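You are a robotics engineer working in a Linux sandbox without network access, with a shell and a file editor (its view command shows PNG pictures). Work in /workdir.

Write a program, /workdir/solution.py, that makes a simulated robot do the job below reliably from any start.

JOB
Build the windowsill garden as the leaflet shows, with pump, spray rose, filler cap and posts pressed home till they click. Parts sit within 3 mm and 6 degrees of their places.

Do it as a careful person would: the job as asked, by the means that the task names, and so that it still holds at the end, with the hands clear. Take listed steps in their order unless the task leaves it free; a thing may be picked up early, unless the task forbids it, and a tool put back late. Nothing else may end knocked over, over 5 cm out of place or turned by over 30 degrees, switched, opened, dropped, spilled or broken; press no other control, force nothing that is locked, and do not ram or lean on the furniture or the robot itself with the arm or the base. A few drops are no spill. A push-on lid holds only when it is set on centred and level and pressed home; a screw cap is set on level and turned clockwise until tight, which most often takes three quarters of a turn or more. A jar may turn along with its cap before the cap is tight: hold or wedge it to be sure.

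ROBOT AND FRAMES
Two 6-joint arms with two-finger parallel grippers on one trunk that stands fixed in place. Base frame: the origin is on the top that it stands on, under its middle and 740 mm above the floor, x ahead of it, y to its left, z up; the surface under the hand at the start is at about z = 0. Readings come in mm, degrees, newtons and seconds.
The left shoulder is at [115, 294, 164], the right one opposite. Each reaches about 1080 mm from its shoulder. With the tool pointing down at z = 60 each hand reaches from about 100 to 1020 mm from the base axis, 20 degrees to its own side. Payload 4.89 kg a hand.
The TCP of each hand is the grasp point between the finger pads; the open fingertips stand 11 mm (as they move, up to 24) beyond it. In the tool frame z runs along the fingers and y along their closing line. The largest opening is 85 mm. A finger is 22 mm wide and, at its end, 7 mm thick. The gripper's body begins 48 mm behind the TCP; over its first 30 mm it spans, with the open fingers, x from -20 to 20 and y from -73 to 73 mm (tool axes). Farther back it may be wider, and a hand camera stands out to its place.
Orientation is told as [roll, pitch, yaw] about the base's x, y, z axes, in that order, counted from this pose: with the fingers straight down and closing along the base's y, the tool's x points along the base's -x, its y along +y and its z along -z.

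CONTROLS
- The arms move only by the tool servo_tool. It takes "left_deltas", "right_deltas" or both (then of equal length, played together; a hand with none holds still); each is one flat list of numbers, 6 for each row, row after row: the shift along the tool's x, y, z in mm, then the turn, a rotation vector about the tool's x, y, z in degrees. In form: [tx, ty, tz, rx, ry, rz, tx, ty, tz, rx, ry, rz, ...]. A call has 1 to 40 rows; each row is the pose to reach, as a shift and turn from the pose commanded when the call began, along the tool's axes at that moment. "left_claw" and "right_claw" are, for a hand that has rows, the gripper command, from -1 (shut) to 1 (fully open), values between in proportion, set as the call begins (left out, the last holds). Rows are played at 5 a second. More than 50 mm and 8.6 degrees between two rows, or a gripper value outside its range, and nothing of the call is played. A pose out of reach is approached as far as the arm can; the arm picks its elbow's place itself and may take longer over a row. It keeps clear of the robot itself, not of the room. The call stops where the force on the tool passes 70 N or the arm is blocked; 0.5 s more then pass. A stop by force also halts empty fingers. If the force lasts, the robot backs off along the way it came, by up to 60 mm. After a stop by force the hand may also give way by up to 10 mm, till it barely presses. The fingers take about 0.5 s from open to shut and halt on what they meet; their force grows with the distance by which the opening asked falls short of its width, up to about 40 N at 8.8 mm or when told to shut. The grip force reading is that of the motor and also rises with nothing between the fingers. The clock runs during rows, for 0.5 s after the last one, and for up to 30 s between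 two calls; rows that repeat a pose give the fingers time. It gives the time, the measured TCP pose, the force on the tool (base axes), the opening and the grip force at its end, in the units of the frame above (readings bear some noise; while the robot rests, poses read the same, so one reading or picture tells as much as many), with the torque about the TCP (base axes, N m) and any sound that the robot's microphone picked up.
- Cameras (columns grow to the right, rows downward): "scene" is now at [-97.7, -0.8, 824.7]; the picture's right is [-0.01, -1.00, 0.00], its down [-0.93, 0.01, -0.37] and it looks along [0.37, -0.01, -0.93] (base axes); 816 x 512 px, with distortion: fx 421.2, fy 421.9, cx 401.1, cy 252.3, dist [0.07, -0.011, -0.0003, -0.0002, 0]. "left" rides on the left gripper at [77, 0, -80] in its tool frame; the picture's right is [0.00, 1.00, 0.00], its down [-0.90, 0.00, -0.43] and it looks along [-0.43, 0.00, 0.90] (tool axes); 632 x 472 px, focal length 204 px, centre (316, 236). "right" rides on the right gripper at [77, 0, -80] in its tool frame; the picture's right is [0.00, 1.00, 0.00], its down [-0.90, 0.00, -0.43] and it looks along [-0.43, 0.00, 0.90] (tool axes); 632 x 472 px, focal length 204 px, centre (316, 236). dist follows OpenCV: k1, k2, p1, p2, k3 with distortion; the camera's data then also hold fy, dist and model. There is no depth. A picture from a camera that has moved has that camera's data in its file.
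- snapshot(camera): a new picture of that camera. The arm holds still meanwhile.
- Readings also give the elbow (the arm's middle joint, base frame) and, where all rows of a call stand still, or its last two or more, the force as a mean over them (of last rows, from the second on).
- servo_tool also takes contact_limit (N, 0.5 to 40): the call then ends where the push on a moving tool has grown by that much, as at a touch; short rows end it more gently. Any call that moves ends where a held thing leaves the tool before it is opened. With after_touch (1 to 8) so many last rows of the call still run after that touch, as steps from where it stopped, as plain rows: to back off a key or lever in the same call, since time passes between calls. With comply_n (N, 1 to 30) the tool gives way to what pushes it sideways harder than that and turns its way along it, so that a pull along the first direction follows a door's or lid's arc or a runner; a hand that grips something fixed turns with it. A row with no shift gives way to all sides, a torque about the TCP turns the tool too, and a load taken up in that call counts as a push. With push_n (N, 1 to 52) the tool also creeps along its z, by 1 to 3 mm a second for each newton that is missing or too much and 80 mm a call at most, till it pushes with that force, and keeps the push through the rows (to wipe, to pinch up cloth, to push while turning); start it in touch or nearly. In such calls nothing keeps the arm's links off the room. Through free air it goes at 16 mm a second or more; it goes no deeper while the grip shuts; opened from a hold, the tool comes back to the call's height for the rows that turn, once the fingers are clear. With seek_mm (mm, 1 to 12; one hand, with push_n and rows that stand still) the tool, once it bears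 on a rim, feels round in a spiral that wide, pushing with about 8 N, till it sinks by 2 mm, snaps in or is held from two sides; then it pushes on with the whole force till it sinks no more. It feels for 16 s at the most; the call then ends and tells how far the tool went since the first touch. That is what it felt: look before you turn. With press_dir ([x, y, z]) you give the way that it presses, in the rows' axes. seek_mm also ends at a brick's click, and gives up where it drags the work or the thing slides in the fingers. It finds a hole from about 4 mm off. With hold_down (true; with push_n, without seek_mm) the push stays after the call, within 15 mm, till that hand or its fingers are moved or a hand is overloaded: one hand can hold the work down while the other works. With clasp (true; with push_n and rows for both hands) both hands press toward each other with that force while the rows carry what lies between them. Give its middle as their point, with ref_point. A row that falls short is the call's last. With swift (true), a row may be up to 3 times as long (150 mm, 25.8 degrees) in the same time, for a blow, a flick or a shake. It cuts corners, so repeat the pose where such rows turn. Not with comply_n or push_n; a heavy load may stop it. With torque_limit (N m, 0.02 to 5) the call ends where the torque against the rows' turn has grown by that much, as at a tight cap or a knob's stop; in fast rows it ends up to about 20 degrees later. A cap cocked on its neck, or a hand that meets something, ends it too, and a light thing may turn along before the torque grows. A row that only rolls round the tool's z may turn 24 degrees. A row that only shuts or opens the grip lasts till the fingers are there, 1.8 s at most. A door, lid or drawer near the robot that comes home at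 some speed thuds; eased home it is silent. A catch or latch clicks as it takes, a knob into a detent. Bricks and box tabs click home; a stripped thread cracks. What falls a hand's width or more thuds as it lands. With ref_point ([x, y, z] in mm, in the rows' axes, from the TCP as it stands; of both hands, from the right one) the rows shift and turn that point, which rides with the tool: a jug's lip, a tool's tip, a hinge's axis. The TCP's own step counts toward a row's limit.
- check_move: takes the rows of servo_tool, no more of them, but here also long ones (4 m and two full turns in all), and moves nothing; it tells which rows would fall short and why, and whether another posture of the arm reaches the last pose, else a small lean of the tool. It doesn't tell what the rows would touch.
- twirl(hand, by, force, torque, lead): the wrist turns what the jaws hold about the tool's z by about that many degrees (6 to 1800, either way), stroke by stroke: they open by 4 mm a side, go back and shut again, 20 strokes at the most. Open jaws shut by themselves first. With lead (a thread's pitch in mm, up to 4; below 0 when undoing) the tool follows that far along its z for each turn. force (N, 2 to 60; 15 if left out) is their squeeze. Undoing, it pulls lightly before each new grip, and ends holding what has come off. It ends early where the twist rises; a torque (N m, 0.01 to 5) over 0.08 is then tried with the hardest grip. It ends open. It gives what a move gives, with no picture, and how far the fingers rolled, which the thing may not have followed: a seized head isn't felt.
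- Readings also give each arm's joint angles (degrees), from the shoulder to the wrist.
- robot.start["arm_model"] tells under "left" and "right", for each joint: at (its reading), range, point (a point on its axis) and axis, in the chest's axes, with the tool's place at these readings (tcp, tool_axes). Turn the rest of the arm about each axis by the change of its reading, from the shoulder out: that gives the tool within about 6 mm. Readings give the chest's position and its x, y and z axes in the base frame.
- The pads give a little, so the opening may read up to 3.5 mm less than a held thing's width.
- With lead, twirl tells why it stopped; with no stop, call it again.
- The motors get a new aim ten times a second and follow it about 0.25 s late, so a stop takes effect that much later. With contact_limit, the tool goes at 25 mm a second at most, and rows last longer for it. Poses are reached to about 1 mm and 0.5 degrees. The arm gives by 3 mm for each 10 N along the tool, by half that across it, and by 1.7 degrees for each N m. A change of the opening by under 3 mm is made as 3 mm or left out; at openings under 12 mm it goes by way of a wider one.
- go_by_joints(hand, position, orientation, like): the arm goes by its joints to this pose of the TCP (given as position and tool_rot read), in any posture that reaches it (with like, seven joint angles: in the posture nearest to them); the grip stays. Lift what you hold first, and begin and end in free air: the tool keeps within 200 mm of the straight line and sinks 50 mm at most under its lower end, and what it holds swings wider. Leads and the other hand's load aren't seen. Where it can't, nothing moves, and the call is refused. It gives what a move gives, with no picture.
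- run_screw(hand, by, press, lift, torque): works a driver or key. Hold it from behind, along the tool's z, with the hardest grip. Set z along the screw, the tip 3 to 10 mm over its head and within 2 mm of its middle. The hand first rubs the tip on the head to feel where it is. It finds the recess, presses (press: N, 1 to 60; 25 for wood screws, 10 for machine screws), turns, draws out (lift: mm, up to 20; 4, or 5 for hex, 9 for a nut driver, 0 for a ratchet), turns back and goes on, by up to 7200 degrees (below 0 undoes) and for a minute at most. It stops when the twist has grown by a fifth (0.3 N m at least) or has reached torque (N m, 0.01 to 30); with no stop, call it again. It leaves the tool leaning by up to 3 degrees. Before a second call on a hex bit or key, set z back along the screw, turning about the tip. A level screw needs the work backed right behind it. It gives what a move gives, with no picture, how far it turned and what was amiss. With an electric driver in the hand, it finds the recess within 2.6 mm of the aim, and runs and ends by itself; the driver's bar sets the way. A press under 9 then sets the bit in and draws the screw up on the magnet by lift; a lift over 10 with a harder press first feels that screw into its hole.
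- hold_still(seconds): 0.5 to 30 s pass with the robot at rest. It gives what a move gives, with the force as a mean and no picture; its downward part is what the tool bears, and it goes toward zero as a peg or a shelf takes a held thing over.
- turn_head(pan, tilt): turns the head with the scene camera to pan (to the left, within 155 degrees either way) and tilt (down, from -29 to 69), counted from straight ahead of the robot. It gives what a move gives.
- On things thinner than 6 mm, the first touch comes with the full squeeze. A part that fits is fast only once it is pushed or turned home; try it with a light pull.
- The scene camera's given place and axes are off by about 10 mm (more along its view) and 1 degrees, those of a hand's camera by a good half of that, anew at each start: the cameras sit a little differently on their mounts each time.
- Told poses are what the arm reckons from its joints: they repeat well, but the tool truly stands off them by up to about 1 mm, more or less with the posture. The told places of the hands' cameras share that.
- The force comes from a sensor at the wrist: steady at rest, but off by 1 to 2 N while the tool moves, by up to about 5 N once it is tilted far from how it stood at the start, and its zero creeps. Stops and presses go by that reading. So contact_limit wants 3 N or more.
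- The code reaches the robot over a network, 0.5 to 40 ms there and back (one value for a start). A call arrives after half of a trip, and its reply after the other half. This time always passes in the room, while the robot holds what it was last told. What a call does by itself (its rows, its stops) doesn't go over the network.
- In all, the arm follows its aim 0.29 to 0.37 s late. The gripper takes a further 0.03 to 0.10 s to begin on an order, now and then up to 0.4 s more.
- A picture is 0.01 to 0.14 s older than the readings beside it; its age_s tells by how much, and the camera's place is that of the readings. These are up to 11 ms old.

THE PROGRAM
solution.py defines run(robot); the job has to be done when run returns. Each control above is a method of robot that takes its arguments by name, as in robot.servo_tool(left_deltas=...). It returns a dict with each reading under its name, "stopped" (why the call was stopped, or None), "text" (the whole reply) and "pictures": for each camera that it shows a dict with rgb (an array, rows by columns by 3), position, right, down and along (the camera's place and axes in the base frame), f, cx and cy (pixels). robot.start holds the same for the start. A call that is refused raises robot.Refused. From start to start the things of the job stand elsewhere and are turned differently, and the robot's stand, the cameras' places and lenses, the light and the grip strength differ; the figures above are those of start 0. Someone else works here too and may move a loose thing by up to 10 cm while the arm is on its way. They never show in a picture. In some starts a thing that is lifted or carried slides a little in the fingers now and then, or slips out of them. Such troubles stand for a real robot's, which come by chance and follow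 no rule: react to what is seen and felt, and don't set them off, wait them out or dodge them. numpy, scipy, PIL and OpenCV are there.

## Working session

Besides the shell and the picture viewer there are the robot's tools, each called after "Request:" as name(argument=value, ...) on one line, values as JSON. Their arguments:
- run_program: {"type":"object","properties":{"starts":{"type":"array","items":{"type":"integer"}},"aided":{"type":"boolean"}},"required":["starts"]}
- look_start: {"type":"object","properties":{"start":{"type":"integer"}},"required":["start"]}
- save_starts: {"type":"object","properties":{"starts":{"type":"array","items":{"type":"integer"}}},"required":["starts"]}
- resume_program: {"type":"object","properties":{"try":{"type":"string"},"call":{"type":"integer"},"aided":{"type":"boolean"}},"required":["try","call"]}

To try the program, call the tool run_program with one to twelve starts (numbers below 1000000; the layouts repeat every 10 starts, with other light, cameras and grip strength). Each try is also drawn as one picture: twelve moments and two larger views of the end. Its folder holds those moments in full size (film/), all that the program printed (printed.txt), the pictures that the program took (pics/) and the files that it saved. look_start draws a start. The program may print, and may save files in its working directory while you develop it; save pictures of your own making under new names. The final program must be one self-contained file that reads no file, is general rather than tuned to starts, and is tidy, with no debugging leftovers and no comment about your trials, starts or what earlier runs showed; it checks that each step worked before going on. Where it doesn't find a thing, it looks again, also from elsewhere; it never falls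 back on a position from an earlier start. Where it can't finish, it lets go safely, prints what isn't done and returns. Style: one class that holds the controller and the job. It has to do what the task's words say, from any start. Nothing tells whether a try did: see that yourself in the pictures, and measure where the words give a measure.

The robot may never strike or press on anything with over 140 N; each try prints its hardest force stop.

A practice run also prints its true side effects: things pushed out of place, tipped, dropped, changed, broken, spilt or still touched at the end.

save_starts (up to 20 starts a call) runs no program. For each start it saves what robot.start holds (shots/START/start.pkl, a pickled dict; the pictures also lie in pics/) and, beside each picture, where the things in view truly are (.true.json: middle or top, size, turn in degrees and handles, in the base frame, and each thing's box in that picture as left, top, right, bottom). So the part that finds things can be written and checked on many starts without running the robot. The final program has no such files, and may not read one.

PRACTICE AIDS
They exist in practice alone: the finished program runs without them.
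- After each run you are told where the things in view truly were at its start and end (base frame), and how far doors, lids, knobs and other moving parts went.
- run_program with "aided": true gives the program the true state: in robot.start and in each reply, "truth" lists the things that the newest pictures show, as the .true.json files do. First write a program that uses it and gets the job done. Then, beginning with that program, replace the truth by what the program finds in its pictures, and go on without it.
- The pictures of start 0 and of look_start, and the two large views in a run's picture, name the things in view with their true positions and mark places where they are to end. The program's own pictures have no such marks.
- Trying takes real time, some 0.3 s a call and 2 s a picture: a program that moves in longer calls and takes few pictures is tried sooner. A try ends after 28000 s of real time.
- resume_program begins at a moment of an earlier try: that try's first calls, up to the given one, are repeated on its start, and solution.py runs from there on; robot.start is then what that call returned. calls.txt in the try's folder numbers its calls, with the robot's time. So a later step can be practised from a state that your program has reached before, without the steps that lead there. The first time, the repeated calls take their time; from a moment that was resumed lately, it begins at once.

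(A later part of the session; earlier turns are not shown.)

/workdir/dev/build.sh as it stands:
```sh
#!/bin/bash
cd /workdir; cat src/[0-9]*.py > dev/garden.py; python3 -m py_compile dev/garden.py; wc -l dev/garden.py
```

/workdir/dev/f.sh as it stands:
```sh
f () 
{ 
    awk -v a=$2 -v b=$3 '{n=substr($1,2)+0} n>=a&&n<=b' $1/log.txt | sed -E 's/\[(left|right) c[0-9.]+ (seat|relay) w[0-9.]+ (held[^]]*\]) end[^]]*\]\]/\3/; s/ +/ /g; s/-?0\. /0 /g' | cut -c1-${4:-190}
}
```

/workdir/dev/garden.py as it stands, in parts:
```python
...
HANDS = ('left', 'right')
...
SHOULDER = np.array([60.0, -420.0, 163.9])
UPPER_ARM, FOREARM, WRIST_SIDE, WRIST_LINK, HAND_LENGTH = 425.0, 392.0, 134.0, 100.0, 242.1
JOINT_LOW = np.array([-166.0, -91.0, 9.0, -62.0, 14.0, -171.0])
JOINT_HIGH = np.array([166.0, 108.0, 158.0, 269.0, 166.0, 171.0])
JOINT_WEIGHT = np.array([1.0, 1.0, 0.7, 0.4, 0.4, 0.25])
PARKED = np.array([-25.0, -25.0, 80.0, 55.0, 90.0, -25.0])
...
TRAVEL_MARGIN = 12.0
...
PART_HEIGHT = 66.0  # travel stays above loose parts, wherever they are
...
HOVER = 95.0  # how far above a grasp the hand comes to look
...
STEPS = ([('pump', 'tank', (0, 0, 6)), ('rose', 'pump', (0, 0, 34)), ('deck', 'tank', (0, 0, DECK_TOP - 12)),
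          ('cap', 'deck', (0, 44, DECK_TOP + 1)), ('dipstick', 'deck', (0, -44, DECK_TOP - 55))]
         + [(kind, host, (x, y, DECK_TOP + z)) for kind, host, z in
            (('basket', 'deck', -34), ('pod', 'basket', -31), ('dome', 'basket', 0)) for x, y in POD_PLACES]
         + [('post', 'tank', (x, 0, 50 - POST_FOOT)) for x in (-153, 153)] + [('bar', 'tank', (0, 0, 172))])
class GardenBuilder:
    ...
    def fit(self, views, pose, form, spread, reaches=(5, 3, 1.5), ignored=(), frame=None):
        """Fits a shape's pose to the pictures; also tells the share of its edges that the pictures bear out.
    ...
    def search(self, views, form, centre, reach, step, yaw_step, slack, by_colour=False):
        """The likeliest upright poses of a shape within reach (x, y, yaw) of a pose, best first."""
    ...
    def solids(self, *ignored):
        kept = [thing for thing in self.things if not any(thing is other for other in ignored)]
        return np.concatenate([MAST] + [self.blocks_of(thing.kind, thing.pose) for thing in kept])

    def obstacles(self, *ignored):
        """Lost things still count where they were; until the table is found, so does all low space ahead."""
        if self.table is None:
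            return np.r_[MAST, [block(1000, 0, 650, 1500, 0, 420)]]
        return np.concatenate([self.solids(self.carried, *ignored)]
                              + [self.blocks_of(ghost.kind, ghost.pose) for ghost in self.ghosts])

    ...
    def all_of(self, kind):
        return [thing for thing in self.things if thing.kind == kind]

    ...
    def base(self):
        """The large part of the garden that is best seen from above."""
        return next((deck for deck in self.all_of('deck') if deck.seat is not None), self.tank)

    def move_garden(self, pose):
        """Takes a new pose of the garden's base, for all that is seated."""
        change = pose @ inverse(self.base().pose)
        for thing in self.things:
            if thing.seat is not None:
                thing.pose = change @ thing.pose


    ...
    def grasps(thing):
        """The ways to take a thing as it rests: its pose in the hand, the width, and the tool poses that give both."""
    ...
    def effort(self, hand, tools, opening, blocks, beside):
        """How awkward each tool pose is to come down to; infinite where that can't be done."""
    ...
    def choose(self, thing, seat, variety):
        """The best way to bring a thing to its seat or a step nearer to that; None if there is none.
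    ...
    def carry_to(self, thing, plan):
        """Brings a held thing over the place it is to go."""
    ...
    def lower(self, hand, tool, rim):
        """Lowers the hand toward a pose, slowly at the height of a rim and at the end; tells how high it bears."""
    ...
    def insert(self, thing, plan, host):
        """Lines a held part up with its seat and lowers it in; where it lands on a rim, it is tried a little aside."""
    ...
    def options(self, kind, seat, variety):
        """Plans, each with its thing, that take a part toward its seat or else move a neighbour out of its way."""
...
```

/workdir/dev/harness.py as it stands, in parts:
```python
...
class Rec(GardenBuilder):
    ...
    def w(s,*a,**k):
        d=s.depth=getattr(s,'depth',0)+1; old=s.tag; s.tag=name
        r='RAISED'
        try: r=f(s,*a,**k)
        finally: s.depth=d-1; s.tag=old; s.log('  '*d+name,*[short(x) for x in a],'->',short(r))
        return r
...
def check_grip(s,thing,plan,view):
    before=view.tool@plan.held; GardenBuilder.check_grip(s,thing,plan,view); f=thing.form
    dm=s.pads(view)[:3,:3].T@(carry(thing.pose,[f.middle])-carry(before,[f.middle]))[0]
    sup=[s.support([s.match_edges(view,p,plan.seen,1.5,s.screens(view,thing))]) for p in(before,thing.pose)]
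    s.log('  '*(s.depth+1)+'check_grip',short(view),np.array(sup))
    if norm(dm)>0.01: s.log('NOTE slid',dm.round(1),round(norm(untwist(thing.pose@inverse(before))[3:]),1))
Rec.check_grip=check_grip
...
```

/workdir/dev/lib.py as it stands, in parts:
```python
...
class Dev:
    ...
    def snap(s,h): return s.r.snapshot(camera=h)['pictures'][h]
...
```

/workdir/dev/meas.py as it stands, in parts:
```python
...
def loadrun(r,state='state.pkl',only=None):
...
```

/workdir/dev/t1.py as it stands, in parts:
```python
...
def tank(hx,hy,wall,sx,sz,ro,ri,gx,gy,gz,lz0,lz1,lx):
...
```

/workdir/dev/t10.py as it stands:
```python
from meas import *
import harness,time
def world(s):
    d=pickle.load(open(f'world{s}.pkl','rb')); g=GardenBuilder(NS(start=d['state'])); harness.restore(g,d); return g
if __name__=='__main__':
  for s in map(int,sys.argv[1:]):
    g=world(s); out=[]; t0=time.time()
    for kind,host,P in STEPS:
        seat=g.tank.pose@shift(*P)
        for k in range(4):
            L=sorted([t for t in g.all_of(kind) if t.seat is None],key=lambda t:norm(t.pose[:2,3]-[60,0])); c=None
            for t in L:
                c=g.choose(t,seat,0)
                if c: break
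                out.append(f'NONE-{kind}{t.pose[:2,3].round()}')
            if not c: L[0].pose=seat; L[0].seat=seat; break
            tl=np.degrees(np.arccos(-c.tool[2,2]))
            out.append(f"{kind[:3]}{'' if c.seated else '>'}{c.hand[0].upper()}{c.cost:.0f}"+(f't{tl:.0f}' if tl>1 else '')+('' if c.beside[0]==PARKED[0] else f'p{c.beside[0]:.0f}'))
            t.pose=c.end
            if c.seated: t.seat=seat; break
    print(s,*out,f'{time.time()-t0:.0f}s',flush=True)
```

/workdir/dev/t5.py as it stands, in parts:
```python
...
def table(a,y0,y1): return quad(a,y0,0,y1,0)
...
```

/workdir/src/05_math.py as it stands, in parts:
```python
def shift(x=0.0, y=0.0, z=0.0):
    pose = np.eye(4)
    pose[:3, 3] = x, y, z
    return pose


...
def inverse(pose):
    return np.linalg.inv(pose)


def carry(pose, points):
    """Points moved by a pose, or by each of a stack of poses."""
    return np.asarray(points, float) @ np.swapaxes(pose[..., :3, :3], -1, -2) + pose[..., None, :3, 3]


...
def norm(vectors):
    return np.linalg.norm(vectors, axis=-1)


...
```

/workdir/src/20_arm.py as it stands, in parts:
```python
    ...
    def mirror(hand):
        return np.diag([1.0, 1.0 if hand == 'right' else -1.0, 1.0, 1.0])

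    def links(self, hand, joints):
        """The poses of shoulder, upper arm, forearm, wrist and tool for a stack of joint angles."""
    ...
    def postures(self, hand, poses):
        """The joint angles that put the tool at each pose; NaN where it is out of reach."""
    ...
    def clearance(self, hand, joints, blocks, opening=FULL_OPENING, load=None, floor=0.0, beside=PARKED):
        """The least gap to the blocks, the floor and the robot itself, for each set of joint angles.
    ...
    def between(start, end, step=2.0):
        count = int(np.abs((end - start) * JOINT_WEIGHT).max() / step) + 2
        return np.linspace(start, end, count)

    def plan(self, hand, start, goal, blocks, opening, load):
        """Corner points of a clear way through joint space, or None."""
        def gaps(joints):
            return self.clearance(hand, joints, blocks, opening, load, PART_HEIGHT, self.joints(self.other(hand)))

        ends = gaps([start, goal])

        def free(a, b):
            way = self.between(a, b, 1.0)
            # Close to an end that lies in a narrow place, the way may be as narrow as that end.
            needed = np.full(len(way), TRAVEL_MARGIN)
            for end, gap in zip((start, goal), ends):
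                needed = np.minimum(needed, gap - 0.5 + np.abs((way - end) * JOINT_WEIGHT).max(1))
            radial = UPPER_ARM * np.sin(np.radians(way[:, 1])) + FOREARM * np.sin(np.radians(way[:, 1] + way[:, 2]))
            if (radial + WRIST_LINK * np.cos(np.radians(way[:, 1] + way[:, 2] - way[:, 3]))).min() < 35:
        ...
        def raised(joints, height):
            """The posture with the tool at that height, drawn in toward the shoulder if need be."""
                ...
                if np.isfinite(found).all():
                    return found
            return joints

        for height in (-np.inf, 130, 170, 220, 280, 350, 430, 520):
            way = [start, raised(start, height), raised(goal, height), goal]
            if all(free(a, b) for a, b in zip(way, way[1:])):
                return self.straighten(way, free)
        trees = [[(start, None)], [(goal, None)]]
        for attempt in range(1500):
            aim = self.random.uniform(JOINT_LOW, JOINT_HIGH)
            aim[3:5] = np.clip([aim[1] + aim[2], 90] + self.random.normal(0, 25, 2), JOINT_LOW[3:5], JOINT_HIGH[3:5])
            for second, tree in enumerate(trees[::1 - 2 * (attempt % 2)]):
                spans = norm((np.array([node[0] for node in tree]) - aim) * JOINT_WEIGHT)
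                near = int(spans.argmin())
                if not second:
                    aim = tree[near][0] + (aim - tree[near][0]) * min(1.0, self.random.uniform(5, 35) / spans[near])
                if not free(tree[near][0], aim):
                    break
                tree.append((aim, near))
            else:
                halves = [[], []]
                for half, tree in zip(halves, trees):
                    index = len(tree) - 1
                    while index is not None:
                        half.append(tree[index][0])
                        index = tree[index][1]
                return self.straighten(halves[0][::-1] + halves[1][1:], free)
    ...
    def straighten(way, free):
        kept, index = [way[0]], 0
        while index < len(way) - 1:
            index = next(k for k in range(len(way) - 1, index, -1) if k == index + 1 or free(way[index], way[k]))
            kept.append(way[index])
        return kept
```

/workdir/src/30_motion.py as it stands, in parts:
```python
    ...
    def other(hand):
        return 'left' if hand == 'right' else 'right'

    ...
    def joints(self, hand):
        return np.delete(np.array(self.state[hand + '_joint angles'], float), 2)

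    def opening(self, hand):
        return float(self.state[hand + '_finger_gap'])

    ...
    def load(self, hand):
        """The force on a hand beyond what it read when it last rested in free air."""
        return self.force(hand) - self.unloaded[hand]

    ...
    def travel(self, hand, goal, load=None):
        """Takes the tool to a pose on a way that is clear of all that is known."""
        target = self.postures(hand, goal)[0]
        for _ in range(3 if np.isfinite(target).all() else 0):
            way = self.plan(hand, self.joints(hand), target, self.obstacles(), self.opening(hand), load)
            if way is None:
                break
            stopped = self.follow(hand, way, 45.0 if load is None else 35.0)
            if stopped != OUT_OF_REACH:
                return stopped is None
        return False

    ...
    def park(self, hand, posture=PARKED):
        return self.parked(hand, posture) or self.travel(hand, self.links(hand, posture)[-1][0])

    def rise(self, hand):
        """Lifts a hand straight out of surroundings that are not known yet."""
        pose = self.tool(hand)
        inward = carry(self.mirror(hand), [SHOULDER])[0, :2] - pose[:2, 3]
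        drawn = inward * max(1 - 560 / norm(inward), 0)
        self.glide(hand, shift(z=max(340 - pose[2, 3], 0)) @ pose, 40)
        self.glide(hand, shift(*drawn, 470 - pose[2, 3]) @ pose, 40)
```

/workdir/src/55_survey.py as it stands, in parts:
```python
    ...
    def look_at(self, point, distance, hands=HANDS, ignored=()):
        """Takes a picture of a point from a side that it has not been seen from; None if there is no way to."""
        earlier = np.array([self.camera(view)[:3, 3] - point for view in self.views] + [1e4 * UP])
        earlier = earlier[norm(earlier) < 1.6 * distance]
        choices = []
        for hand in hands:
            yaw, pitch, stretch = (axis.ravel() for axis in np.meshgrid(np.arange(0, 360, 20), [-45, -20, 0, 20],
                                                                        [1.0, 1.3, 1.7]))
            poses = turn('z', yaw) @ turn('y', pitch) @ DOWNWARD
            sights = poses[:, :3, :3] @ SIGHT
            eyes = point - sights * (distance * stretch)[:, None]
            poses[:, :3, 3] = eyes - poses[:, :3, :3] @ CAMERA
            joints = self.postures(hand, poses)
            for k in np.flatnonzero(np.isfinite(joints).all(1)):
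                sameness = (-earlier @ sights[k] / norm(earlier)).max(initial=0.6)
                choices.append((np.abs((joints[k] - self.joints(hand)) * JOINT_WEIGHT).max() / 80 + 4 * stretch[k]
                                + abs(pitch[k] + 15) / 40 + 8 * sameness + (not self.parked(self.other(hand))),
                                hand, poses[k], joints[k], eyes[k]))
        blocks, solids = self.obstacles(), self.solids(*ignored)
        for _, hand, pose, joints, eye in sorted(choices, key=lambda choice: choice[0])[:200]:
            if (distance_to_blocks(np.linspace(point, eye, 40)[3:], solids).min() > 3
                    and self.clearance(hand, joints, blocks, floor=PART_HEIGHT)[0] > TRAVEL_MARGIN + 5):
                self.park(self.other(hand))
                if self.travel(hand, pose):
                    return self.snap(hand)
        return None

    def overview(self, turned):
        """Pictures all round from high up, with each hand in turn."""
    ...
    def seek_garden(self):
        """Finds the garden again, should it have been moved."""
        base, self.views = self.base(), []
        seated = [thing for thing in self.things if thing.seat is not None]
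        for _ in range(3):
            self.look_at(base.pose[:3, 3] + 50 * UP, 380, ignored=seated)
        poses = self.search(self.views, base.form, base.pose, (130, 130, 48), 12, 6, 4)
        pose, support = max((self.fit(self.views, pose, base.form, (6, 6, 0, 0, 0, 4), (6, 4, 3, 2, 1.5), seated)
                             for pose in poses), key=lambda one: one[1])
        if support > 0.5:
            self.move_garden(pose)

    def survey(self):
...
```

```bash
cd /workdir/runs; . ../dev/f.sh; f 017_start24 709 760 170 | grep -v "fit\|check_grip" | head -36; grep -h -o "[a-z]* hand out of reach.*" 017_start24/replies.txt | sed -E 's/row [0-9, ]+ \(/(/; s/[0-9]+(\.[0-9]+)?/N/g' | sort | uniq -c; f 017_start28 790 812 170 | grep -v "fit\|check_grip" | head; grep -h -o "hand out of reach.*" 017_start28/replies.txt
```

```text
[709 t1184] register v150 -> True
[709 t1184] verify right <dome [217.7 40.7 71.9]> 0.64 -> True
[709 t1184] insert <dome [217.7 40.7 71.9]> held[ -0.2 -0.3 -42.1 0 0 0 ] <basket [217.6 40.6 38.6]> -> True
[709 t1184] install dome basket (98 -33 73.00) -> True
[709 t1184] TRUTH growing dome [ 96.38 -32.53 96.03] [73.0, 116.0] tilt 0 yaw -129.22
[709 t1184] STEP 16 dome basket (98, 33, 73.0)
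[710 t1192] play r 30 None {} err [ 0.36 -0.62 -2.32] F [-0.02 0.3 0.35] gap 62.7 0.1 
[710 t1192] take <dome [ -46.8 -319.9 0 ]> held[ -8.3 0 -41. 0 15. 0 ] -> False
[711 t1205] play l 26 None {} err [-4.61 0.97 2.52] F [0.57 0.55 0.41] gap 63.1 0.0 
[712 t1207] play l 3 69.0 {} err [-4.61 0.97 2.52] F [0.5 0.41 0.36] gap 69.3 0.0 
[714 t1208] confirm <dome [ -46.6 -319.9 0 ]> (v151) -> True
[716 t1213] play l 19 None {'contact_limit': 4} err [ 0.41 0.14 -0.58] F [-0.55 -0.73 0.34] gap 69.3 0.2 
[718 t1214] confirm <dome [ -46.4 -319.8 0 ]> (v151 v152) -> True
[720 t1217] play l 3 51.5 {} err [-0.51 0.18 0.62] F [ 0.25 -0.24 0.19] gap 55.7 20.0 
[722 t1218] note_grip <dome [ -46.8 -319.3 0.6]> held[ -8.8 0.1 -40.9 0 15. 0 ] v153 -> None
[724 t1222] take <dome [ -46.8 -319.3 0.6]> held[ -8.8 0.1 -40.9 0 15. 0 ] -> True
[724 t1222] carry_to <dome [ -46.8 -319.3 0.6]> held[ -8.8 0.1 -40.9 0 15. 0 ] -> False
[726 t1233] carry_to <dome [ -46.8 -319.3 0.6]> held[ -8.8 0.1 -40.9 0 15. 0 ] -> True
[730 t1242] play l 34 None {'contact_limit': 4} err [ 0.41 -0.26 4.62] F [ 0.25 -0.15 0.88] gap 55.7 19.7 : the force on the tool changed by as much as 
[731 t1243] play l 3 None {} err [-0.09 -0.12 2.35] F [0.05 0.25 4.78] gap 55.7 20.1 
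[731 t1243] lower left [ -48.51 -319.94 41.78 0 165. 0 ] 8 -> 0.52
[733 t1246] play l 3 63.0 {} err [ 0.01 -0.12 0.6 ] F [ 0.31 -0.28 0.55] gap 62.7 0.1 
[735 t1249] set_down <dome [ -46. -320.3 0 ]> held[ -8.8 0.1 -40.9 0 15. 0 ] True -> None
[735 t1249] put_back <dome [ -46. -320.3 0 ]> held[ -8.8 0.1 -40.9 0 15. 0 ] -> None
[737 t1251] play r 14 None {} err [ -13.9 -164.39 1.58] F [0 0 0.] gap 62.7 0.0 out of reach 
[739 t1255] play r 16 None {} err [ 128.6 -154.29 -100.62] F [0 0 0.] gap 62.7 0.1 out of reach 
[741 t1257] play r 9 None {} err [ 128.6 -154.19 -100.62] F [0 0 0.] gap 62.7 0.1 out of reach 
[743 t1261] play l 31 None {} err [-309.76 -203.17 -67.03] F [0 0 0.] gap 62.7 0.0 out of reach 
[747 t1276] look_at [306.5 91.2 109.9] 380 -> v155
[748 t1278] play r 9 None {} err [-0.9 0.31 -1.32] F [-0.13 0.03 -0.26] gap 62.7 0.1 
[751 t1284] look_at [306.5 91.2 109.9] 380 -> v156
[754 t1289] look_at [306.5 91.2 109.9] 380 -> v157
[754 t1289] seek_garden -> None
[755 t1294] take <dome [ -46. -320.3 0 ]> held[ -8.3 0 -41. 0 15. 0 ] -> False
[755 t1294] take <dome [ -46. -320.3 0 ]> held[ -8.3 0 -41. 0 15. 0 ] -> False
[755 t1294] take <dome [ -46. -320.3 0 ]> held[ -8.3 0 -41. 0 15. 0 ] -> False
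     11 left hand out of reach, approached as far as the arm can: (row N: the arm would meet the other arm; short by N mm and N degrees)
    462 right hand out of reach, approached as far as the arm can: (row N: the arm would meet the other arm; short by N mm and N degrees)
[790 t1446] register v168 -> True
[790 t1446] verify right <dome [219.4 -75.7 73.2]> 0.59 -> True
[790 t1446] insert <dome [219.4 -75.7 73.2]> held[ 0 0.3 -49. 0 0 0 ] <basket [219.4 -75.3 38.6]> -> True
[790 t1446] install dome basket (98 -33 73.00) -> True
[790 t1446] TRUTH growing dome [ 96.99 -33.53 95.07] [73.0, 116.0] tilt 0 yaw -104.7
[790 t1446] STEP 16 dome basket (98, 33, 73.0)
[792 t1454] play r 3 69.0 {} err [ 0.89 0.16 -0.17] F [ 1.68 -0.13 1.13] gap 69.6 0.1 
[794 t1455] confirm <dome [ 76.2 -292.5 0 ]> (v169) -> True
[796 t1457] play r 2 None {} err [1.56 1.02 9.83] F [0 0 0.] gap 69.6 0.0 out of reach 
[798 t1459] play r 20 None {'contact_limit': 4} err [ 1.76 1.02 93.63] F [0 0 0.] gap 69.6 0.0 out of reach 
hand out of reach, approached as far as the arm can: row 1 (row 1: the arm would meet the robot's body; short by 10.0 mm and 0.0 degrees)
hand out of reach, approached as far as the arm can: row 1 (row 1: the arm would meet the robot's body; short by 4.0 mm and 0.0 degrees)
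hand out of reach, approached as far as the arm can: row 1 (row 1: the arm would meet the robot's body; short by 9.0 mm and 0.0 degrees)
hand out of reach, approached as far as the arm can: row 1 (row 1: the arm would meet the robot's body; short by 5.0 mm and 0.0 degrees)
```

```bash
cd /workdir/dev; cat > t25.py <<'EOF'
# usage: run hand a b : position z, force, torque per call
import sys,re,glob
run,h,a,b=sys.argv[1],sys.argv[2],int(sys.argv[3]),int(sys.argv[4])
for t in open(sorted(glob.glob(f'/workdir/runs/{run}*'))[0]+'/replies.txt').read().split('# ')[1:]:
    n=int(t.split()[0])
    if a<=n<=b:
        g=lambda k:(re.search(h+'_'+k+r'[^:]*: (.*)',t) or [0,''])[1]
        print(n,t.split()[1][:4],g('position'),g('tool_rot'),g('ft_force'),g('ft_torque'),g('mean'),'STOP' if 'stopped' in t.lower() else '')
EOF
python3 t25.py 017_start28 right 983 1000; python3 t25.py 017_start24 left 258 282; cd ../runs;  grep -h -B1 "NOTE slid" 01[57]*/log.txt | grep -v "^--" | paste - - | sed -E 's/ +/ /g; s/\[[0-9]+ t[0-9]+\]//g; s/check_grip v[0-9]+//; s/NOTE slid//' | head -30 | paste - - -
```

```text
983 serv [285.2, -102.1, 220.4] [0.1, -0.2, 5.7] [-0.5, -1.1, -0.2] [0.14, -0.04, 0.01]  
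984 hold [285.2, -102.1, 220.5] [0.1, -0.2, 5.7] [-0.4, -1.2, -0.2] [0.15, -0.03, 0.01] [-0.61, -0.93, -0.31] 
986 serv [285.0, -103.1, 221.0] [-0.4, 0.0, 5.7] [0.2, 0.0, -0.2] [-0.01, 0.06, 0.01]  
987 serv [284.1, -102.6, 213.3] [-0.5, 0.6, 5.8] [-0.2, -0.6, 0.5] [0.06, 0.12, -0.01]  STOP
988 serv [284.0, -102.5, 212.5] [-0.2, 0.8, 5.9] [-0.1, -0.5, 4.2] [-0.05, 0.42, 0.05]  
989 serv [284.3, -102.9, 219.7] [-0.1, 0.4, 5.8] [0.1, -0.7, -1.1] [0.08, 0.05, -0.01]  
990 hold [284.4, -102.9, 219.7] [-0.1, 0.4, 5.8] [-0.2, -0.6, -1.0] [0.06, 0.01, -0.01] [-0.13, -0.7, -1.32] 
992 serv [286.4, -102.1, 219.7] [0.3, -0.2, 5.8] [-1.0, -0.8, -1.1] [0.08, -0.1, 0.0]  
993 serv [286.0, -102.2, 213.5] [0.1, 0.2, 5.8] [-0.2, -0.6, -0.3] [0.06, 0.01, 0.0]  STOP
994 serv [285.9, -102.1, 212.3] [0.1, 0.8, 5.8] [0.6, -0.3, 2.6] [-0.04, 0.45, 0.02]  
995 serv [285.7, -102.1, 219.5] [0.3, 0.6, 5.8] [-0.3, -0.6, -1.2] [0.05, -0.02, 0.0]  
996 hold [285.8, -102.1, 219.5] [0.3, 0.6, 5.8] [-0.7, -0.2, -1.2] [-0.01, -0.08, 0.01] [-0.58, -0.49, -1.13] 
998 serv [283.5, -102.7, 219.6] [0.2, 0.1, 5.8] [0.3, -0.2, -1.0] [0.02, 0.08, 0.0]  
999 serv [283.4, -102.4, 212.8] [0.1, 0.2, 5.8] [-0.4, -0.2, 0.1] [0.01, 0.05, -0.01]  STOP
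1000 serv [283.5, -102.1, 211.4] [0.0, 0.6, 5.8] [0.9, -0.8, 3.9] [0.03, 0.56, 0.02]  
258 serv [308.0, 89.9, 114.7] [0.1, -0.2, -131.8] [-0.2, 0.3, -1.4] [-0.05, -0.03, 0.02]  
259 hold [308.0, 89.9, 114.8] [0.1, -0.2, -131.8] [-0.1, 0.4, -1.4] [-0.07, -0.01, 0.01] [-0.21, 0.28, -1.34] 
261 serv [307.9, 89.8, 115.2] [-0.2, 0.1, -131.3] [0.1, -0.1, -1.6] [0.0, 0.02, 0.01]  
262 serv [307.8, 89.7, 105.8] [-0.2, 0.1, -131.4] [-0.5, 0.3, -1.7] [-0.01, 0.07, -0.1]  STOP
263 serv [307.9, 89.7, 103.3] [-0.3, 0.0, -131.6] [-2.7, -0.1, -1.0] [0.0, 0.03, -0.19]  
264 serv [308.0, 89.8, 113.1] [-0.2, 0.1, -131.7] [0.0, -0.2, -2.3] [0.02, 0.01, 0.01]  
265 hold [308.0, 89.8, 113.1] [-0.2, 0.1, -131.7] [0.1, 0.0, -2.4] [-0.03, 0.03, 0.01] [0.03, -0.09, -2.44] 
267 serv [308.1, 88.8, 113.9] [-0.2, 0.1, -131.7] [0.2, 0.1, -2.4] [-0.04, 0.04, 0.01]  
268 serv [307.4, 88.7, 105.4] [-0.2, 0.1, -131.7] [0.1, 0.1, -2.3] [-0.02, 0.03, 0.0]  STOP
269 serv [307.2, 88.7, 103.4] [-0.2, 0.1, -131.8] [-0.7, 0.7, -1.3] [-0.02, 0.0, -0.05]  
270 serv [307.0, 88.8, 113.4] [-0.2, 0.1, -131.7] [0.3, -0.1, -2.2] [0.0, 0.05, -0.01]  
271 hold [307.0, 88.8, 113.4] [-0.2, 0.1, -131.7] [0.5, 0.0, -2.5] [-0.02, 0.07, 0.0] [0.32, -0.07, -2.36] 
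273 serv [309.0, 90.2, 113.9] [0.2, -0.2, -131.7] [0.1, 0.1, -2.3] [-0.03, 0.0, 0.0]  
274 serv [308.7, 89.9, 106.0] [0.1, 0.0, -131.7] [0.3, 0.5, -2.0] [-0.08, 0.04, 0.0]  STOP
275 serv [308.6, 89.7, 105.5] [0.1, 0.2, -131.9] [-2.7, 1.0, 4.2] [0.01, 0.02, -0.08]  
276 serv [308.9, 89.7, 113.9] [0.1, 0.1, -131.7] [0.5, 0.3, -2.2] [-0.05, 0.07, 0.0]  
277 hold [309.0, 89.6, 113.9] [0.1, 0.1, -131.7] [0.3, 0.2, -2.1] [-0.04, 0.05, 0.01] [0.41, 0.18, -2.2] 
279 serv [306.9, 90.2, 113.9] [0.1, 0.1, -131.7] [-0.1, 0.0, -2.4] [0.0, -0.02, 0.0]  
280 serv [306.8, 90.2, 101.0] [0.1, 0.1, -131.7] [-0.2, -0.3, -2.1] [0.02, -0.03, 0.01]  STOP
281 serv [306.8, 90.3, 100.8] [0.0, 0.1, -131.7] [-1.3, -0.3, 2.2] [0.32, -0.36, 0.13]  
282 serv [306.7, 90.4, 100.8] [0.0, 0.1, -131.7] [-0.1, -0.2, -1.8] [-0.01, -0.03, 0.0]  
  [0.22 0.83]	  [ 0.2 0.1 -3.8] 0.1	  [0.3 0.9]	  [ 0.2 0.1 -6.3] 0.0	  [0.25 0.84]	  [-0. 0.6 -5.5] 0.2
  [0.2 0.89]	  [ 0.7 -0.3 -6.5] 0.2	  [0.4 0.9]	  [ 0.1 0.1 -2.8] 0.1	  [0.25 0.87]	  [-0.1 0.1 -4.8] 0.0
  [0.18 0.65]	  [-0.2 0. -2.9] 0.1	  [0.23 0.87]	  [-0. -0.1 -6.6] 0.1	  [0.34 0.89]	  [-0.1 -0.2 -2.4] 0.1
  [0.28 0.78]	  [-0. 0.5 -5.2] 0.1	  [0.23 0.87]	  [-0.5 0.4 -6.6] 0.1	  [0.28 0.9 ]	  [ 0.9 0.4 -9.3] 11.8
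  [0.28 0.82]	  [ 0.5 0. -3.2] 0.1	  [0.42 0.69]	  [ 0.2 -0.3 -5.1] 0.2	  [0.44 0.65]	  [-0. -0.1 -3.2] 0.0
  [0.44 0.65]	  [ 0.2 0.4 -6.8] 0.0	  [0.52 0.65]	  [ -0.1 0.3 -13.1] 0.0	  [0.71 0.89]	  [ 0.2 -0.2 -1.4] 2.0
  [0.58 0.89]	  [ 0.1 0.5 -0.3] 1.0	  [0.77 0.89]	  [ 0.2 -0.1 -1.3] 1.5	  [0.72 0.88]	  [ 0.2 -0. -4.7] 2.3
  [0.64 0.82]	  [ 0. -0.1 0.5] 1.3	  [0.65 0.82]	  [ 0. -0.2 -0.3] 1.2	  [0.63 0.81]	  [0.1 0.2 0. ] 1.4
  [0.51 0.84]	  [ 0.1 -0.1 0.3] 2.1	  [0.63 0.83]	  [0.1 0. 0.5] 1.3	
```

```bash
cd /workdir/runs; . ../dev/f.sh; f 017_start28 1183 1212 200 | grep -v "register\|fit (" | cut -c1-200; python3 ../dev/t25.py 017_start28 right 1186 1207 | grep -v hold; f 017_start28 979 1200 200 | grep "fit deck" | awk '{print $1,$6,$7,$8,$(NF-2),$NF}' | sed -n '1~4p' | paste - - -;  f 017_start28 979 1200 300 | grep -o "<tank[^>]*>" | sed -n '1~4p' | paste -s
```

```text
[1183 t2012] check_grip v237 [0.77 0.77]
[1183 t2012] fit deck (v237) moved [0 0.01 0.9 ] [0 0 0.18] sup 0.85
[1183 t2012] line_up <bar [317. -98.7 197.4]> held[ -4.6 0.1 -26.6 -32.8 0 -176.9] <tank [319. -97.5 4.5]> [ 0 0 172. 0 0 0.] -> [313.86 -98.09 203. -7.61 158.86 1.42]
[1185 t2017] play r 19 None {'contact_limit': 4} err [-0.04 -0.16 12.4 ] F [-0.06 -1.45 -0.05] gap 38.1 45.3 ): the force on the tool changed by as much as 
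[1186 t2018] lower right [312.24 -97.34 203. -7.61 158.86 1.42] 16 -> 7.00
[1189 t2021] check_grip v238 [0.63 0.83]
[1189 t2021] NOTE slid [0.1 0 0.5] 1.3
[1189 t2021] line_up <bar [316.8 -96.9 198.8]> held[ -4.7 0.1 -26.1 -34.7 0 -176.5] <tank [319. -97.5 4.5]> [ 0 0 172. 0 0 0.] -> [313.57 -98.13 202.43 -7.55 157.61 1.49]
[1191 t2025] play r 19 None {'contact_limit': 4} err [ 0.4 -0.16 15.77] F [0.46 0.5 0.79] gap 38.1 45.3 ): the force on the tool changed by as much as 
[1192 t2026] lower right [315.6 -97.94 202.43 -7.55 157.61 1.49] 16 -> 9.57
[1195 t2029] check_grip v239 [0.84 0.84]
[1195 t2029] fit deck (v239) moved [-0.16 1.47 3.19] [ 0 0 -0.21] sup 0.83
[1195 t2029] line_up <bar [320.8 -97.8 198. ]> held[ -4.7 0.1 -26.1 -34.7 0 -176.5] <tank [318.9 -96.1 7.7]> [ 0 0 172. 0 0 0.] -> [313.41 -96.64 205.61 -7.26 157.62 1.43]
[1197 t2033] play r 17 None {'contact_limit': 4} err [0.52 0.43 9.69] F [-0.22 -0.03 0.71] gap 38.1 45.2 ): the force on the tool changed by as much as 
[1198 t2034] lower right [311.38 -96.83 205.61 -7.26 157.62 1.43] 16 -> 3.89
[1201 t2037] check_grip v240 [0.64 0.64]
[1201 t2037] fit deck (v240) moved [-0.1 0.85 3.34] [0 0 0.49] sup 0.58
[1201 t2037] line_up <bar [316.5 -96.2 201.4]> held[ -4.7 0.1 -26.1 -34.7 0 -176.5] <tank [318.8 -95.2 11. ]> [ 0 0 172. 0 0 0.] -> [313.32 -95.84 208.95 -7.93 157.59 1.57]
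[1203 t2042] play r 17 None {'contact_limit': 4} err [0.1 0.43 5.35] F [-0.36 0.18 1.03] gap 38.1 45.6 ): the force on the tool changed by as much as 
[1204 t2044] lower right [313.5 -97.63 208.95 -7.93 157.59 1.57] 16 -> 0.05
[1206 t2046] play r 3 46.0 {} err [-0.61 0.12 0.6 ] F [0.2 0.15 2.17] gap 45.9 0.0 
[1210 t2050] fit deck (v241) moved [ 0.1 -1.05 -0.17] [ 0 0 -0.05] sup 0.47
[1210 t2050] fit bar (v241) moved [-0.09 -0.49 -0.2 ] [ 0 0 -0.] sup 0.18
[1210 t2050] verify right <bar [318.8 -96.8 182.7]> 0.05 -> True
[1210 t2050] insert <bar [318.8 -96.8 182.7]> held[ -4.7 0.1 -26.1 -34.7 0 -176.5] <tank [318.9 -96.3 10.9]> -> True
[1210 t2050] install bar tank (0 0 172) -> True
[1210 t2050] TRUTH lamp bar [ 8.8 -1.16 113.12] [116.0, 132.0] tilt 0 yaw -24.81
1186 serv [312.2, -97.4, 210.0] [0.3, -20.3, 5.4] [-0.4, -0.4, 0.5] [-0.01, 0.19, 0.04]  
1187 serv [312.0, -97.6, 224.8] [0.3, -20.6, 5.4] [-0.3, -0.5, -1.2] [0.03, -0.04, 0.05]  
1190 serv [315.6, -98.5, 225.1] [0.0, -21.7, 5.5] [-0.8, 0.3, -1.7] [-0.08, -0.11, 0.01]  
1191 serv [316.0, -98.1, 214.2] [0.0, -21.7, 5.5] [0.2, 0.0, -0.6] [-0.04, 0.06, 0.02]  STOP
1192 serv [316.0, -98.2, 212.0] [0.0, -21.2, 5.5] [-0.2, 0.2, 1.4] [-0.11, 0.33, 0.02]  
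1193 serv [315.7, -98.4, 224.1] [0.0, -21.7, 5.5] [-0.3, 0.2, -2.1] [-0.05, -0.08, 0.02]  
1196 serv [312.1, -96.5, 224.5] [0.0, -21.8, 5.0] [-0.6, 0.2, -1.0] [-0.04, -0.06, 0.02]  
1197 serv [311.9, -96.4, 211.3] [-0.2, -21.4, 5.1] [-0.8, 0.2, -1.0] [-0.06, -0.08, 0.0]  STOP
1198 serv [311.9, -96.3, 209.5] [-0.1, -21.0, 5.1] [0.4, -0.3, 3.0] [-0.04, 0.41, 0.05]  
1199 serv [311.4, -96.8, 227.5] [0.1, -21.4, 5.1] [0.0, 0.3, -1.6] [-0.07, 0.0, 0.0]  
1202 serv [313.5, -97.1, 228.0] [-0.2, -22.4, 5.7] [-0.5, 0.1, -0.5] [-0.06, -0.02, 0.02]  
1203 serv [313.6, -97.2, 210.3] [-0.3, -21.9, 5.7] [-0.5, 0.4, -0.5] [-0.1, 0.03, 0.0]  STOP
1204 serv [313.3, -97.1, 209.0] [0.0, -21.7, 5.6] [0.8, 0.4, 2.6] [-0.16, 0.4, 0.03]  
1205 serv [313.2, -97.1, 209.1] [0.0, -21.8, 5.6] [0.8, 0.6, 2.4] [-0.18, 0.39, 0.01]  
1206 serv [313.1, -97.1, 209.1] [-0.2, -22.3, 5.6] [0.1, 0.7, 0.3] [-0.12, 0.03, -0.02] [0.06, 0.37, 0.64] 
1207 serv [313.2, -97.1, 229.3] [-0.1, -22.3, 5.6] [-1.3, 0.0, -0.4] [-0.04, -0.18, -0.01]  
[979 moved [-0.38 0.01 -0.24] 0.85	[997 moved [-0.18 0.08 0.07] 0.86	[1021 moved [ 0.19 0.] 0.84
[1045 moved [-0.03 0.21 -0.07] 0.84	[1068 moved [-0.07 -0.28 -0.03] 0.82	[1100 v220 v221) moved 1.22] 0.33
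[1117 moved [ 0.06 0.46] 0.87	[1135 moved [-0.02 0.17 0.] 0.88	[1159 moved [-0.01 0.13 0.08] 0.87
[1183 moved [0 0.01 0.18] 0.85		
<tank [319.6 -99. -0.4]>	<tank [319.6 -99. -0.5]>	<tank [319.9 -99.2 -0.6]>	<tank [319.6 -98.9 -0.2]>	<tank [319.6 -99.1 -0.3]>	<tank [319.2 -99.1 -0.3]>	<tank [319.2 -99. -0.1]>	<tank [319.2 -99. -0.8]>	<tank [319. -97.5 4.5]>
```

```bash
cd /workdir && cp -r src /tmp/src_v17 && cat > dev/ed.py <<'EOF'
def sub(path,old,new):
    path='/workdir/src/'+path; s=open(path).read(); assert s.count(old)==1,(path,old,s.count(old)); open(path,'w').write(s.replace(old,new))
def method(path,name,new):
    """replace a whole method (with its decorator) by new text"""
    import re
    path='/workdir/src/'+path; s=open(path).read()
    m=re.search(r'(    @staticmethod\n)?    def '+name+r'\(.*?(?=\n\n    (def |@|# ---)|\n*\Z)',s,re.S); assert m,(path,name)
    open(path,'w').write(s[:m.start()]+new.strip('\n')+s[m.end():])
EOF
cd dev && python3 - <<'EOF'
from ed import *
sub('20_arm.py','''        ends = gaps([start, goal])
''','''        if self.clearance(hand, goal, blocks, opening, load, 0.0, self.joints(self.other(hand)))[0] < 0:
            return None
        ends = gaps([start, goal])
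''')
sub('20_arm.py','''        trees = [[(start, None)], [(goal, None)]]
        for attempt in range(1500):
            aim = self.random.uniform(JOINT_LOW, JOINT_HIGH)
''','''        trees = [[(start, None)], [(goal, None)]]
        for tree, root in zip(trees, (start, goal)):
            # Folded up, the arm can swing past the mast.
            folded = [np.r_[root[0], -30, elbow, elbow - 30, 90, root[5]] for elbow in (85, 115)]
            for aim in [raised(root, height) for height in (130, 220, 350)] + folded:
                tree += [(aim, near) for near in range(len(tree)) if free(tree[near][0], aim)][:1]
        for attempt in range(2000):
            aim = self.random.uniform(JOINT_LOW, JOINT_HIGH)
            if attempt % 4 < 2:
                aim = np.clip(self.random.normal(trees[attempt % 2][self.random.integers(len(trees[attempt % 2]))][0],
                                                 8 / JOINT_WEIGHT), JOINT_LOW, JOINT_HIGH)
''')
sub('20_arm.py','''            aim[3:5] = np.clip([aim[1] + aim[2], 90] + self.random.normal(0, 25, 2), JOINT_LOW[3:5], JOINT_HIGH[3:5])
''','''            aim[3:5] = np.clip([aim[1] + aim[2], 90] + self.random.normal(0, 20, 2), JOINT_LOW[3:5], JOINT_HIGH[3:5])
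''')
sub('30_motion.py','''    def rise(self, hand):''','''    def make_way(self, hand, beside=PARKED):
        """Parks the other arm, if need be after this one."""
        return self.park(self.other(hand), beside) or self.park(hand) and self.park(self.other(hand), beside)

    def rise(self, hand):''')
sub('55_survey.py','''                    and self.clearance(hand, joints, blocks, floor=PART_HEIGHT)[0] > TRAVEL_MARGIN + 5):
                self.park(self.other(hand))
                if self.travel(hand, pose):
                    return self.snap(hand)
''','''                    and self.clearance(hand, joints, blocks, floor=PART_HEIGHT)[0] > TRAVEL_MARGIN + 5):
                if self.make_way(hand) and self.travel(hand, pose):
                    return self.snap(hand)
                tries -= 1
                if not tries:
                    break
''')
sub('55_survey.py','blocks, solids = self.obstacles(), self.solids(*ignored)','blocks, solids, tries = self.obstacles(), self.solids(*ignored), 6')
sub('55_survey.py','''        pose, support = max((self.fit(self.views, pose, base.form, (6, 6, 0, 0, 0, 4), (6, 4, 3, 2, 1.5), seated)
                             for pose in poses), key=lambda one: one[1])
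        if support > 0.5:
            self.move_garden(pose)
''','''        fits = [(base.pose, 0.5)]
        for pose in poses:
            self.move_garden(pose)
            fits.append(self.fit(self.views, pose, base.form, (6, 6, 0, 0, 0, 4), (6, 4, 3, 2, 1.5), [base]))
        self.move_garden(max(fits, key=lambda one: one[1])[0])
''')
EOF
./build.sh; cat > t26.py <<'EOF'
from t10 import *
def setq(g,h,q): g.state=dict(g.state); g.state[h+'_joint angles']=list(np.insert(q,2,0))
for s in map(int,sys.argv[1:]):
    g=world(s); out=[]; T0=time.time()
    def go(h,q,op,load,tag):
        t=time.time(); w=g.plan(h,g.joints(h),q,g.obstacles(),op,load); t=time.time()-t
        if w is None or t>1.5 or len(w)>4: out.append(f"{tag}:{'FAIL' if w is None else len(w)}/{t:.0f}s")
        if w is not None and load is not None:
            P=np.concatenate([g.links(h,g.between(a,b))[-1] for a,b in zip(w,w[1:])]); z=carry(P,load[:,:3])[...,2].min(1).max()
            rim=(np.array([625,476])-np.abs(carry(inverse(g.table.pose),P[:,:3,3])[:,:2])).min()
            if z>220 or rim<10: out.append(f'{tag}:z{z:.0f},rim{rim:.0f}')
        setq(g,h,q)
    for h in HANDS: setq(g,h,PARKED)
    for kind,host,P in STEPS:
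        seat=g.tank.pose@shift(*P)
        for k in range(4):
            c,t=min(g.options(kind,seat,0),key=lambda o:o[0].cost); h=c.hand
            if np.abs(g.joints(g.other(h))-c.beside).max()>1:
                if g.clearance(g.other(h),c.beside,g.obstacles(),beside=g.joints(h))[0]<0: go(h,PARKED,60,None,'selfpark')
                go(g.other(h),c.beside,60,None,kind+'-park')
            go(h,g.postures(h,shift(z=HOVER)@c.tool)[0],60,None,kind+'-to')
            g.carried=t; g.travel=lambda h,goal,load:go(h,g.postures(h,goal)[0],c.width,load,kind+'-carry'); g.carry_to(t,c); g.carried=None
            t.pose=c.end; setq(g,h,g.postures(h,shift(z=80)@c.end@inverse(c.held))[0])
            if c.seated: t.seat=seat; break
    print(s,*out,f'{time.time()-T0:.0f}s',flush=True)
EOF
export OMP_NUM_THREADS=1; (timeout 550 python3 t26.py 4 0 1 2 3 > o1 2>&1 & timeout 550 python3 t26.py 6 8 5 7 9 > o2 2>&1; wait; cat o1 o2)
```

```text
1680 dev/garden.py
4 dome-carry:z437,rim202 dome-to:4/4s dome-carry:5/6s bar-to:4/2s bar-carry:z226,rim193 28s
0 post-carry:z267,rim301 bar-carry:5/0s bar-carry:z517,rim131 15s
1 29s
2 dome-carry:z481,rim167 bar-carry:z529,rim190 15s
3 deck-carry:z318,rim87 bar-carry:z324,rim208 25s
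6 basket-carry:z232,rim301 dome-carry:z296,rim307 dome-carry:z276,rim224 bar-carry:z489,rim89 18s
8 dome-carry:z473,rim113 dome-carry:z389,rim184 25s
5 bar-carry:5/0s bar-carry:z489,rim92 17s
7 27s
9 dome-carry:z239,rim130 32s
```

```bash
cd /workdir/dev && python3 - <<'EOF'
from ed import *
method('20_arm.py','plan','''
    def at_height(self, hand, joints, low, high=np.inf):
        """The posture with the tool brought between two heights, drawn in toward the shoulder if need be."""
        pose = self.links(hand, joints)[-1][0]
        inward = carry(self.mirror(hand), [SHOULDER])[0, :2] - pose[:2, 3]
        rise = np.clip(pose[2, 3], low, high) - pose[2, 3]
        found = self.postures(hand, [shift(*inward * drawn / norm(inward), rise) @ pose for drawn in (0, 40, 90, 160)])
        return np.r_[found[np.isfinite(found).all(1)], [joints]][0]

    def plan(self, hand, goal, load):
        """Corner points of a clear way through joint space, or None. A load is carried low where that can be done."""
        start, blocks = self.joints(hand), self.obstacles()

        def gaps(joints, floor=PART_HEIGHT):
            return self.clearance(hand, joints, blocks, self.opening(hand), load, floor, self.joints(self.other(hand)))

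        def free(a, b):
            way = self.between(a, b, 1.0)
            # Close to an end that lies in a narrow place, the way may be as narrow as that end.
            needed = np.full(len(way), TRAVEL_MARGIN)
            for end, gap in zip((start, goal), ends):
                needed = np.minimum(needed, gap - 0.5 + np.abs((way - end) * JOINT_WEIGHT).max(1))
            slopes = np.radians(np.cumsum(way[:, 1:4] * [1, 1, -1], 1))
            if (np.sin(slopes) @ [UPPER_ARM, FOREARM, WRIST_LINK]).min() < 35:
                return False
            return (self.links(hand, way)[-1][:, 2, 3].max() < ceiling
                    and all((gaps(way[k::4]) >= needed[k::4]).all() for k in range(min(4, len(way)))))

        if gaps(goal, 0.0)[0] < 0:
            return None
        ends, level = gaps([start, goal]), self.links(hand, [start, goal])[-1][:, 2, 3].max(initial=170)
        for ceiling in [level + 70] * (load is not None) + [np.inf]:
            for height in (-np.inf, 130, 170, 220, 280, 350, 430, 520):
                way = [start, self.at_height(hand, start, height), self.at_height(hand, goal, height), goal]
                if all(free(a, b) for a, b in zip(way, way[1:])):
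                    return self.straighten(way, free)
            way = self.explore(hand, start, goal, free, ceiling)
            if way:
                return self.straighten(way, free)
        return None

    def explore(self, hand, start, goal, free, ceiling):
        """Grows a tree of free moves from each end until the two meet."""
        trees = [[[start]], [[goal]]]
        for tree, root in zip(trees, (start, goal)):
            # Folded up, the arm can swing past the mast.
            folded = [np.r_[root[0], -33, elbow, elbow - 33, 90, root[5]] for elbow in (135, 110, 85)]
            for aim in [self.at_height(hand, root, height) for height in (130, 220, 350)] + folded:
                tree += [way + [aim] for way in tree if free(way[-1], aim)][:1]
        for attempt in range(1500):
            growing, meeting = trees[::1 - 2 * (attempt % 2)]
            aim = self.random.uniform(JOINT_LOW, JOINT_HIGH)
            if attempt % 4 < 2:
                aim = self.random.normal(growing[self.random.integers(len(growing))][-1], 10 / JOINT_WEIGHT)
            aim[3:5] = self.random.normal([aim[1] + aim[2], 90], 15)
            aim = self.at_height(hand, np.clip(aim, JOINT_LOW, JOINT_HIGH), 120, ceiling - 30)
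            for tree in (growing, meeting):
                spans = norm((np.array([way[-1] for way in tree]) - aim) * JOINT_WEIGHT)
                near = tree[spans.argmin()]
                if tree is growing:
                    aim = near[-1] + (aim - near[-1]) * min(1.0, self.random.uniform(5, 35) / spans.min())
                if not free(near[-1], aim):
                    break
                tree.append(near + [aim])
            else:
                return trees[0][-1] + trees[1][-1][-2::-1]
        return None
''')
sub('30_motion.py','self.plan(hand, self.joints(hand), target, self.obstacles(), self.opening(hand), load)','self.plan(hand, target, load)')
EOF
./build.sh; sed -i 's/w=g.plan(h,g.joints(h),q,g.obstacles(),op,load)/g.state[h+"_finger_gap"]=op; w=g.plan(h,q,load)/' t26.py
export OMP_NUM_THREADS=1; (timeout 550 python3 t26.py 4 0 1 2 3 > o1 2>&1 & timeout 550 python3 t26.py 6 8 5 7 9 > o2 2>&1; wait; cat o1 o2)
```

```text
1682 dev/garden.py
4 dome-to:FAIL/7s dome-carry:4/3s 26s
0 bar-carry:z233,rim172 15s
1 28s
2 15s
3 25s
6 bar-carry:z224,rim116 19s
8 dome-carry:6/0s 23s
5 bar-carry:7/0s 16s
7 26s
9 33s
```

```bash
cd /workdir/dev && cat > /tmp/a.py <<'EOF'
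import sys; sys.path.insert(0,'/workdir/dev')
from t10 import *
def setq(g,h,q): g.state=dict(g.state); g.state[h+'_joint angles']=list(np.insert(q,2,0))
g,V=loadrun('017_start24','state16.pkl',only=lambda v:False); t=[t for t in g.all_of('dome') if t.seat is None][0]; seat=g.tank.pose@shift(98,33,73)
c=g.choose(t,seat,0); h=c.hand; setq(g,g.other(h),c.beside); setq(g,h,PARKED); q=g.postures(h,shift(z=HOVER)@c.tool)[0]
print(h,c.cost,c.beside,q.round(),g.clearance(h,q,g.obstacles(),63,None,66,c.beside),g.clearance(h,q,MAST,63,None,-99,PARKED+[-100,0,0,0,0,0]))
for k in range(5):
    t0=time.time(); w=g.plan(h,q,None); print(None if w is None else np.round(w).tolist(),round(time.time()-t0))
# the right arm itself?
for gr in g.grasps(t):
    e=g.effort('right',gr.tools,69,g.obstacles(t),PARKED); print(round(np.degrees(np.arccos(-gr.tools[0,2,2]))),e.min().round(1),np.isfinite(e).sum(),g.postures('right',gr.tools[e.argmin()]).round())
EOF
export OMP_NUM_THREADS=1; python3 /tmp/a.py
```

```text
left 12.233005462663826 [-75. -25.  80.  55.  90. -25.] [ 88.  32.  85. 132.  89.  -2.] [19.91244549] [19.91244549]
[[-25.0, -25.0, 80.0, 55.0, 90.0, -25.0], [18.0, -45.0, 122.0, 71.0, 86.0, 65.0], [72.0, 11.0, 109.0, 115.0, 84.0, 32.0], [82.0, 24.0, 94.0, 110.0, 74.0, 14.0], [88.0, 32.0, 85.0, 132.0, 89.0, -2.0]] 4
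[[-25.0, -25.0, 80.0, 55.0, 90.0, -25.0], [55.0, -10.0, 118.0, 113.0, 80.0, -64.0], [80.0, 21.0, 102.0, 131.0, 92.0, -80.0], [88.0, 32.0, 85.0, 132.0, 89.0, -2.0]] 2
[[-25.0, -25.0, 80.0, 55.0, 90.0, -25.0], [53.0, -9.0, 111.0, 97.0, 85.0, -113.0], [77.0, 8.0, 106.0, 114.0, 81.0, -140.0], [83.0, 27.0, 88.0, 80.0, 91.0, -70.0], [88.0, 32.0, 85.0, 132.0, 89.0, -2.0]] 3
[[-25.0, -25.0, 80.0, 55.0, 90.0, -25.0], [46.0, -30.0, 144.0, 92.0, 76.0, 168.0], [87.0, 25.0, 89.0, 108.0, 91.0, 116.0], [88.0, 32.0, 85.0, 132.0, 89.0, -2.0]] 3
[[-25.0, -25.0, 80.0, 55.0, 90.0, -25.0], [37.0, -31.0, 143.0, 133.0, 90.0, 4.0], [86.0, 28.0, 94.0, 142.0, 90.0, 6.0], [88.0, 32.0, 85.0, 132.0, 89.0, -2.0]] 3
0 inf 0 [[nan nan nan nan nan nan]]
15 inf 0 [[nan nan nan nan nan nan]]
15 inf 0 [[nan nan nan nan nan nan]]
30 11.1 5 [[113. -19. 153. 110. 107. -33.]]
30 9.4 6 [[ 99. -19. 152. 105. 100. 162.]]
42 9.4 7 [[ 94.  -8. 147.  98.  98.  -9.]]
42 10.5 6 [[102.  -6. 146. 100. 102. 167.]]
52 9.4 8 [[ 95.   3. 143.  94.  98.  -6.]]
52 12.3 7 [[104.   4. 142.  95. 103. 170.]]
62 10.9 9 [[ 95.  12. 138.  89.  98.  -5.]]
62 inf 0 [[140.  11. 142.  97. 124. 159.]]
```

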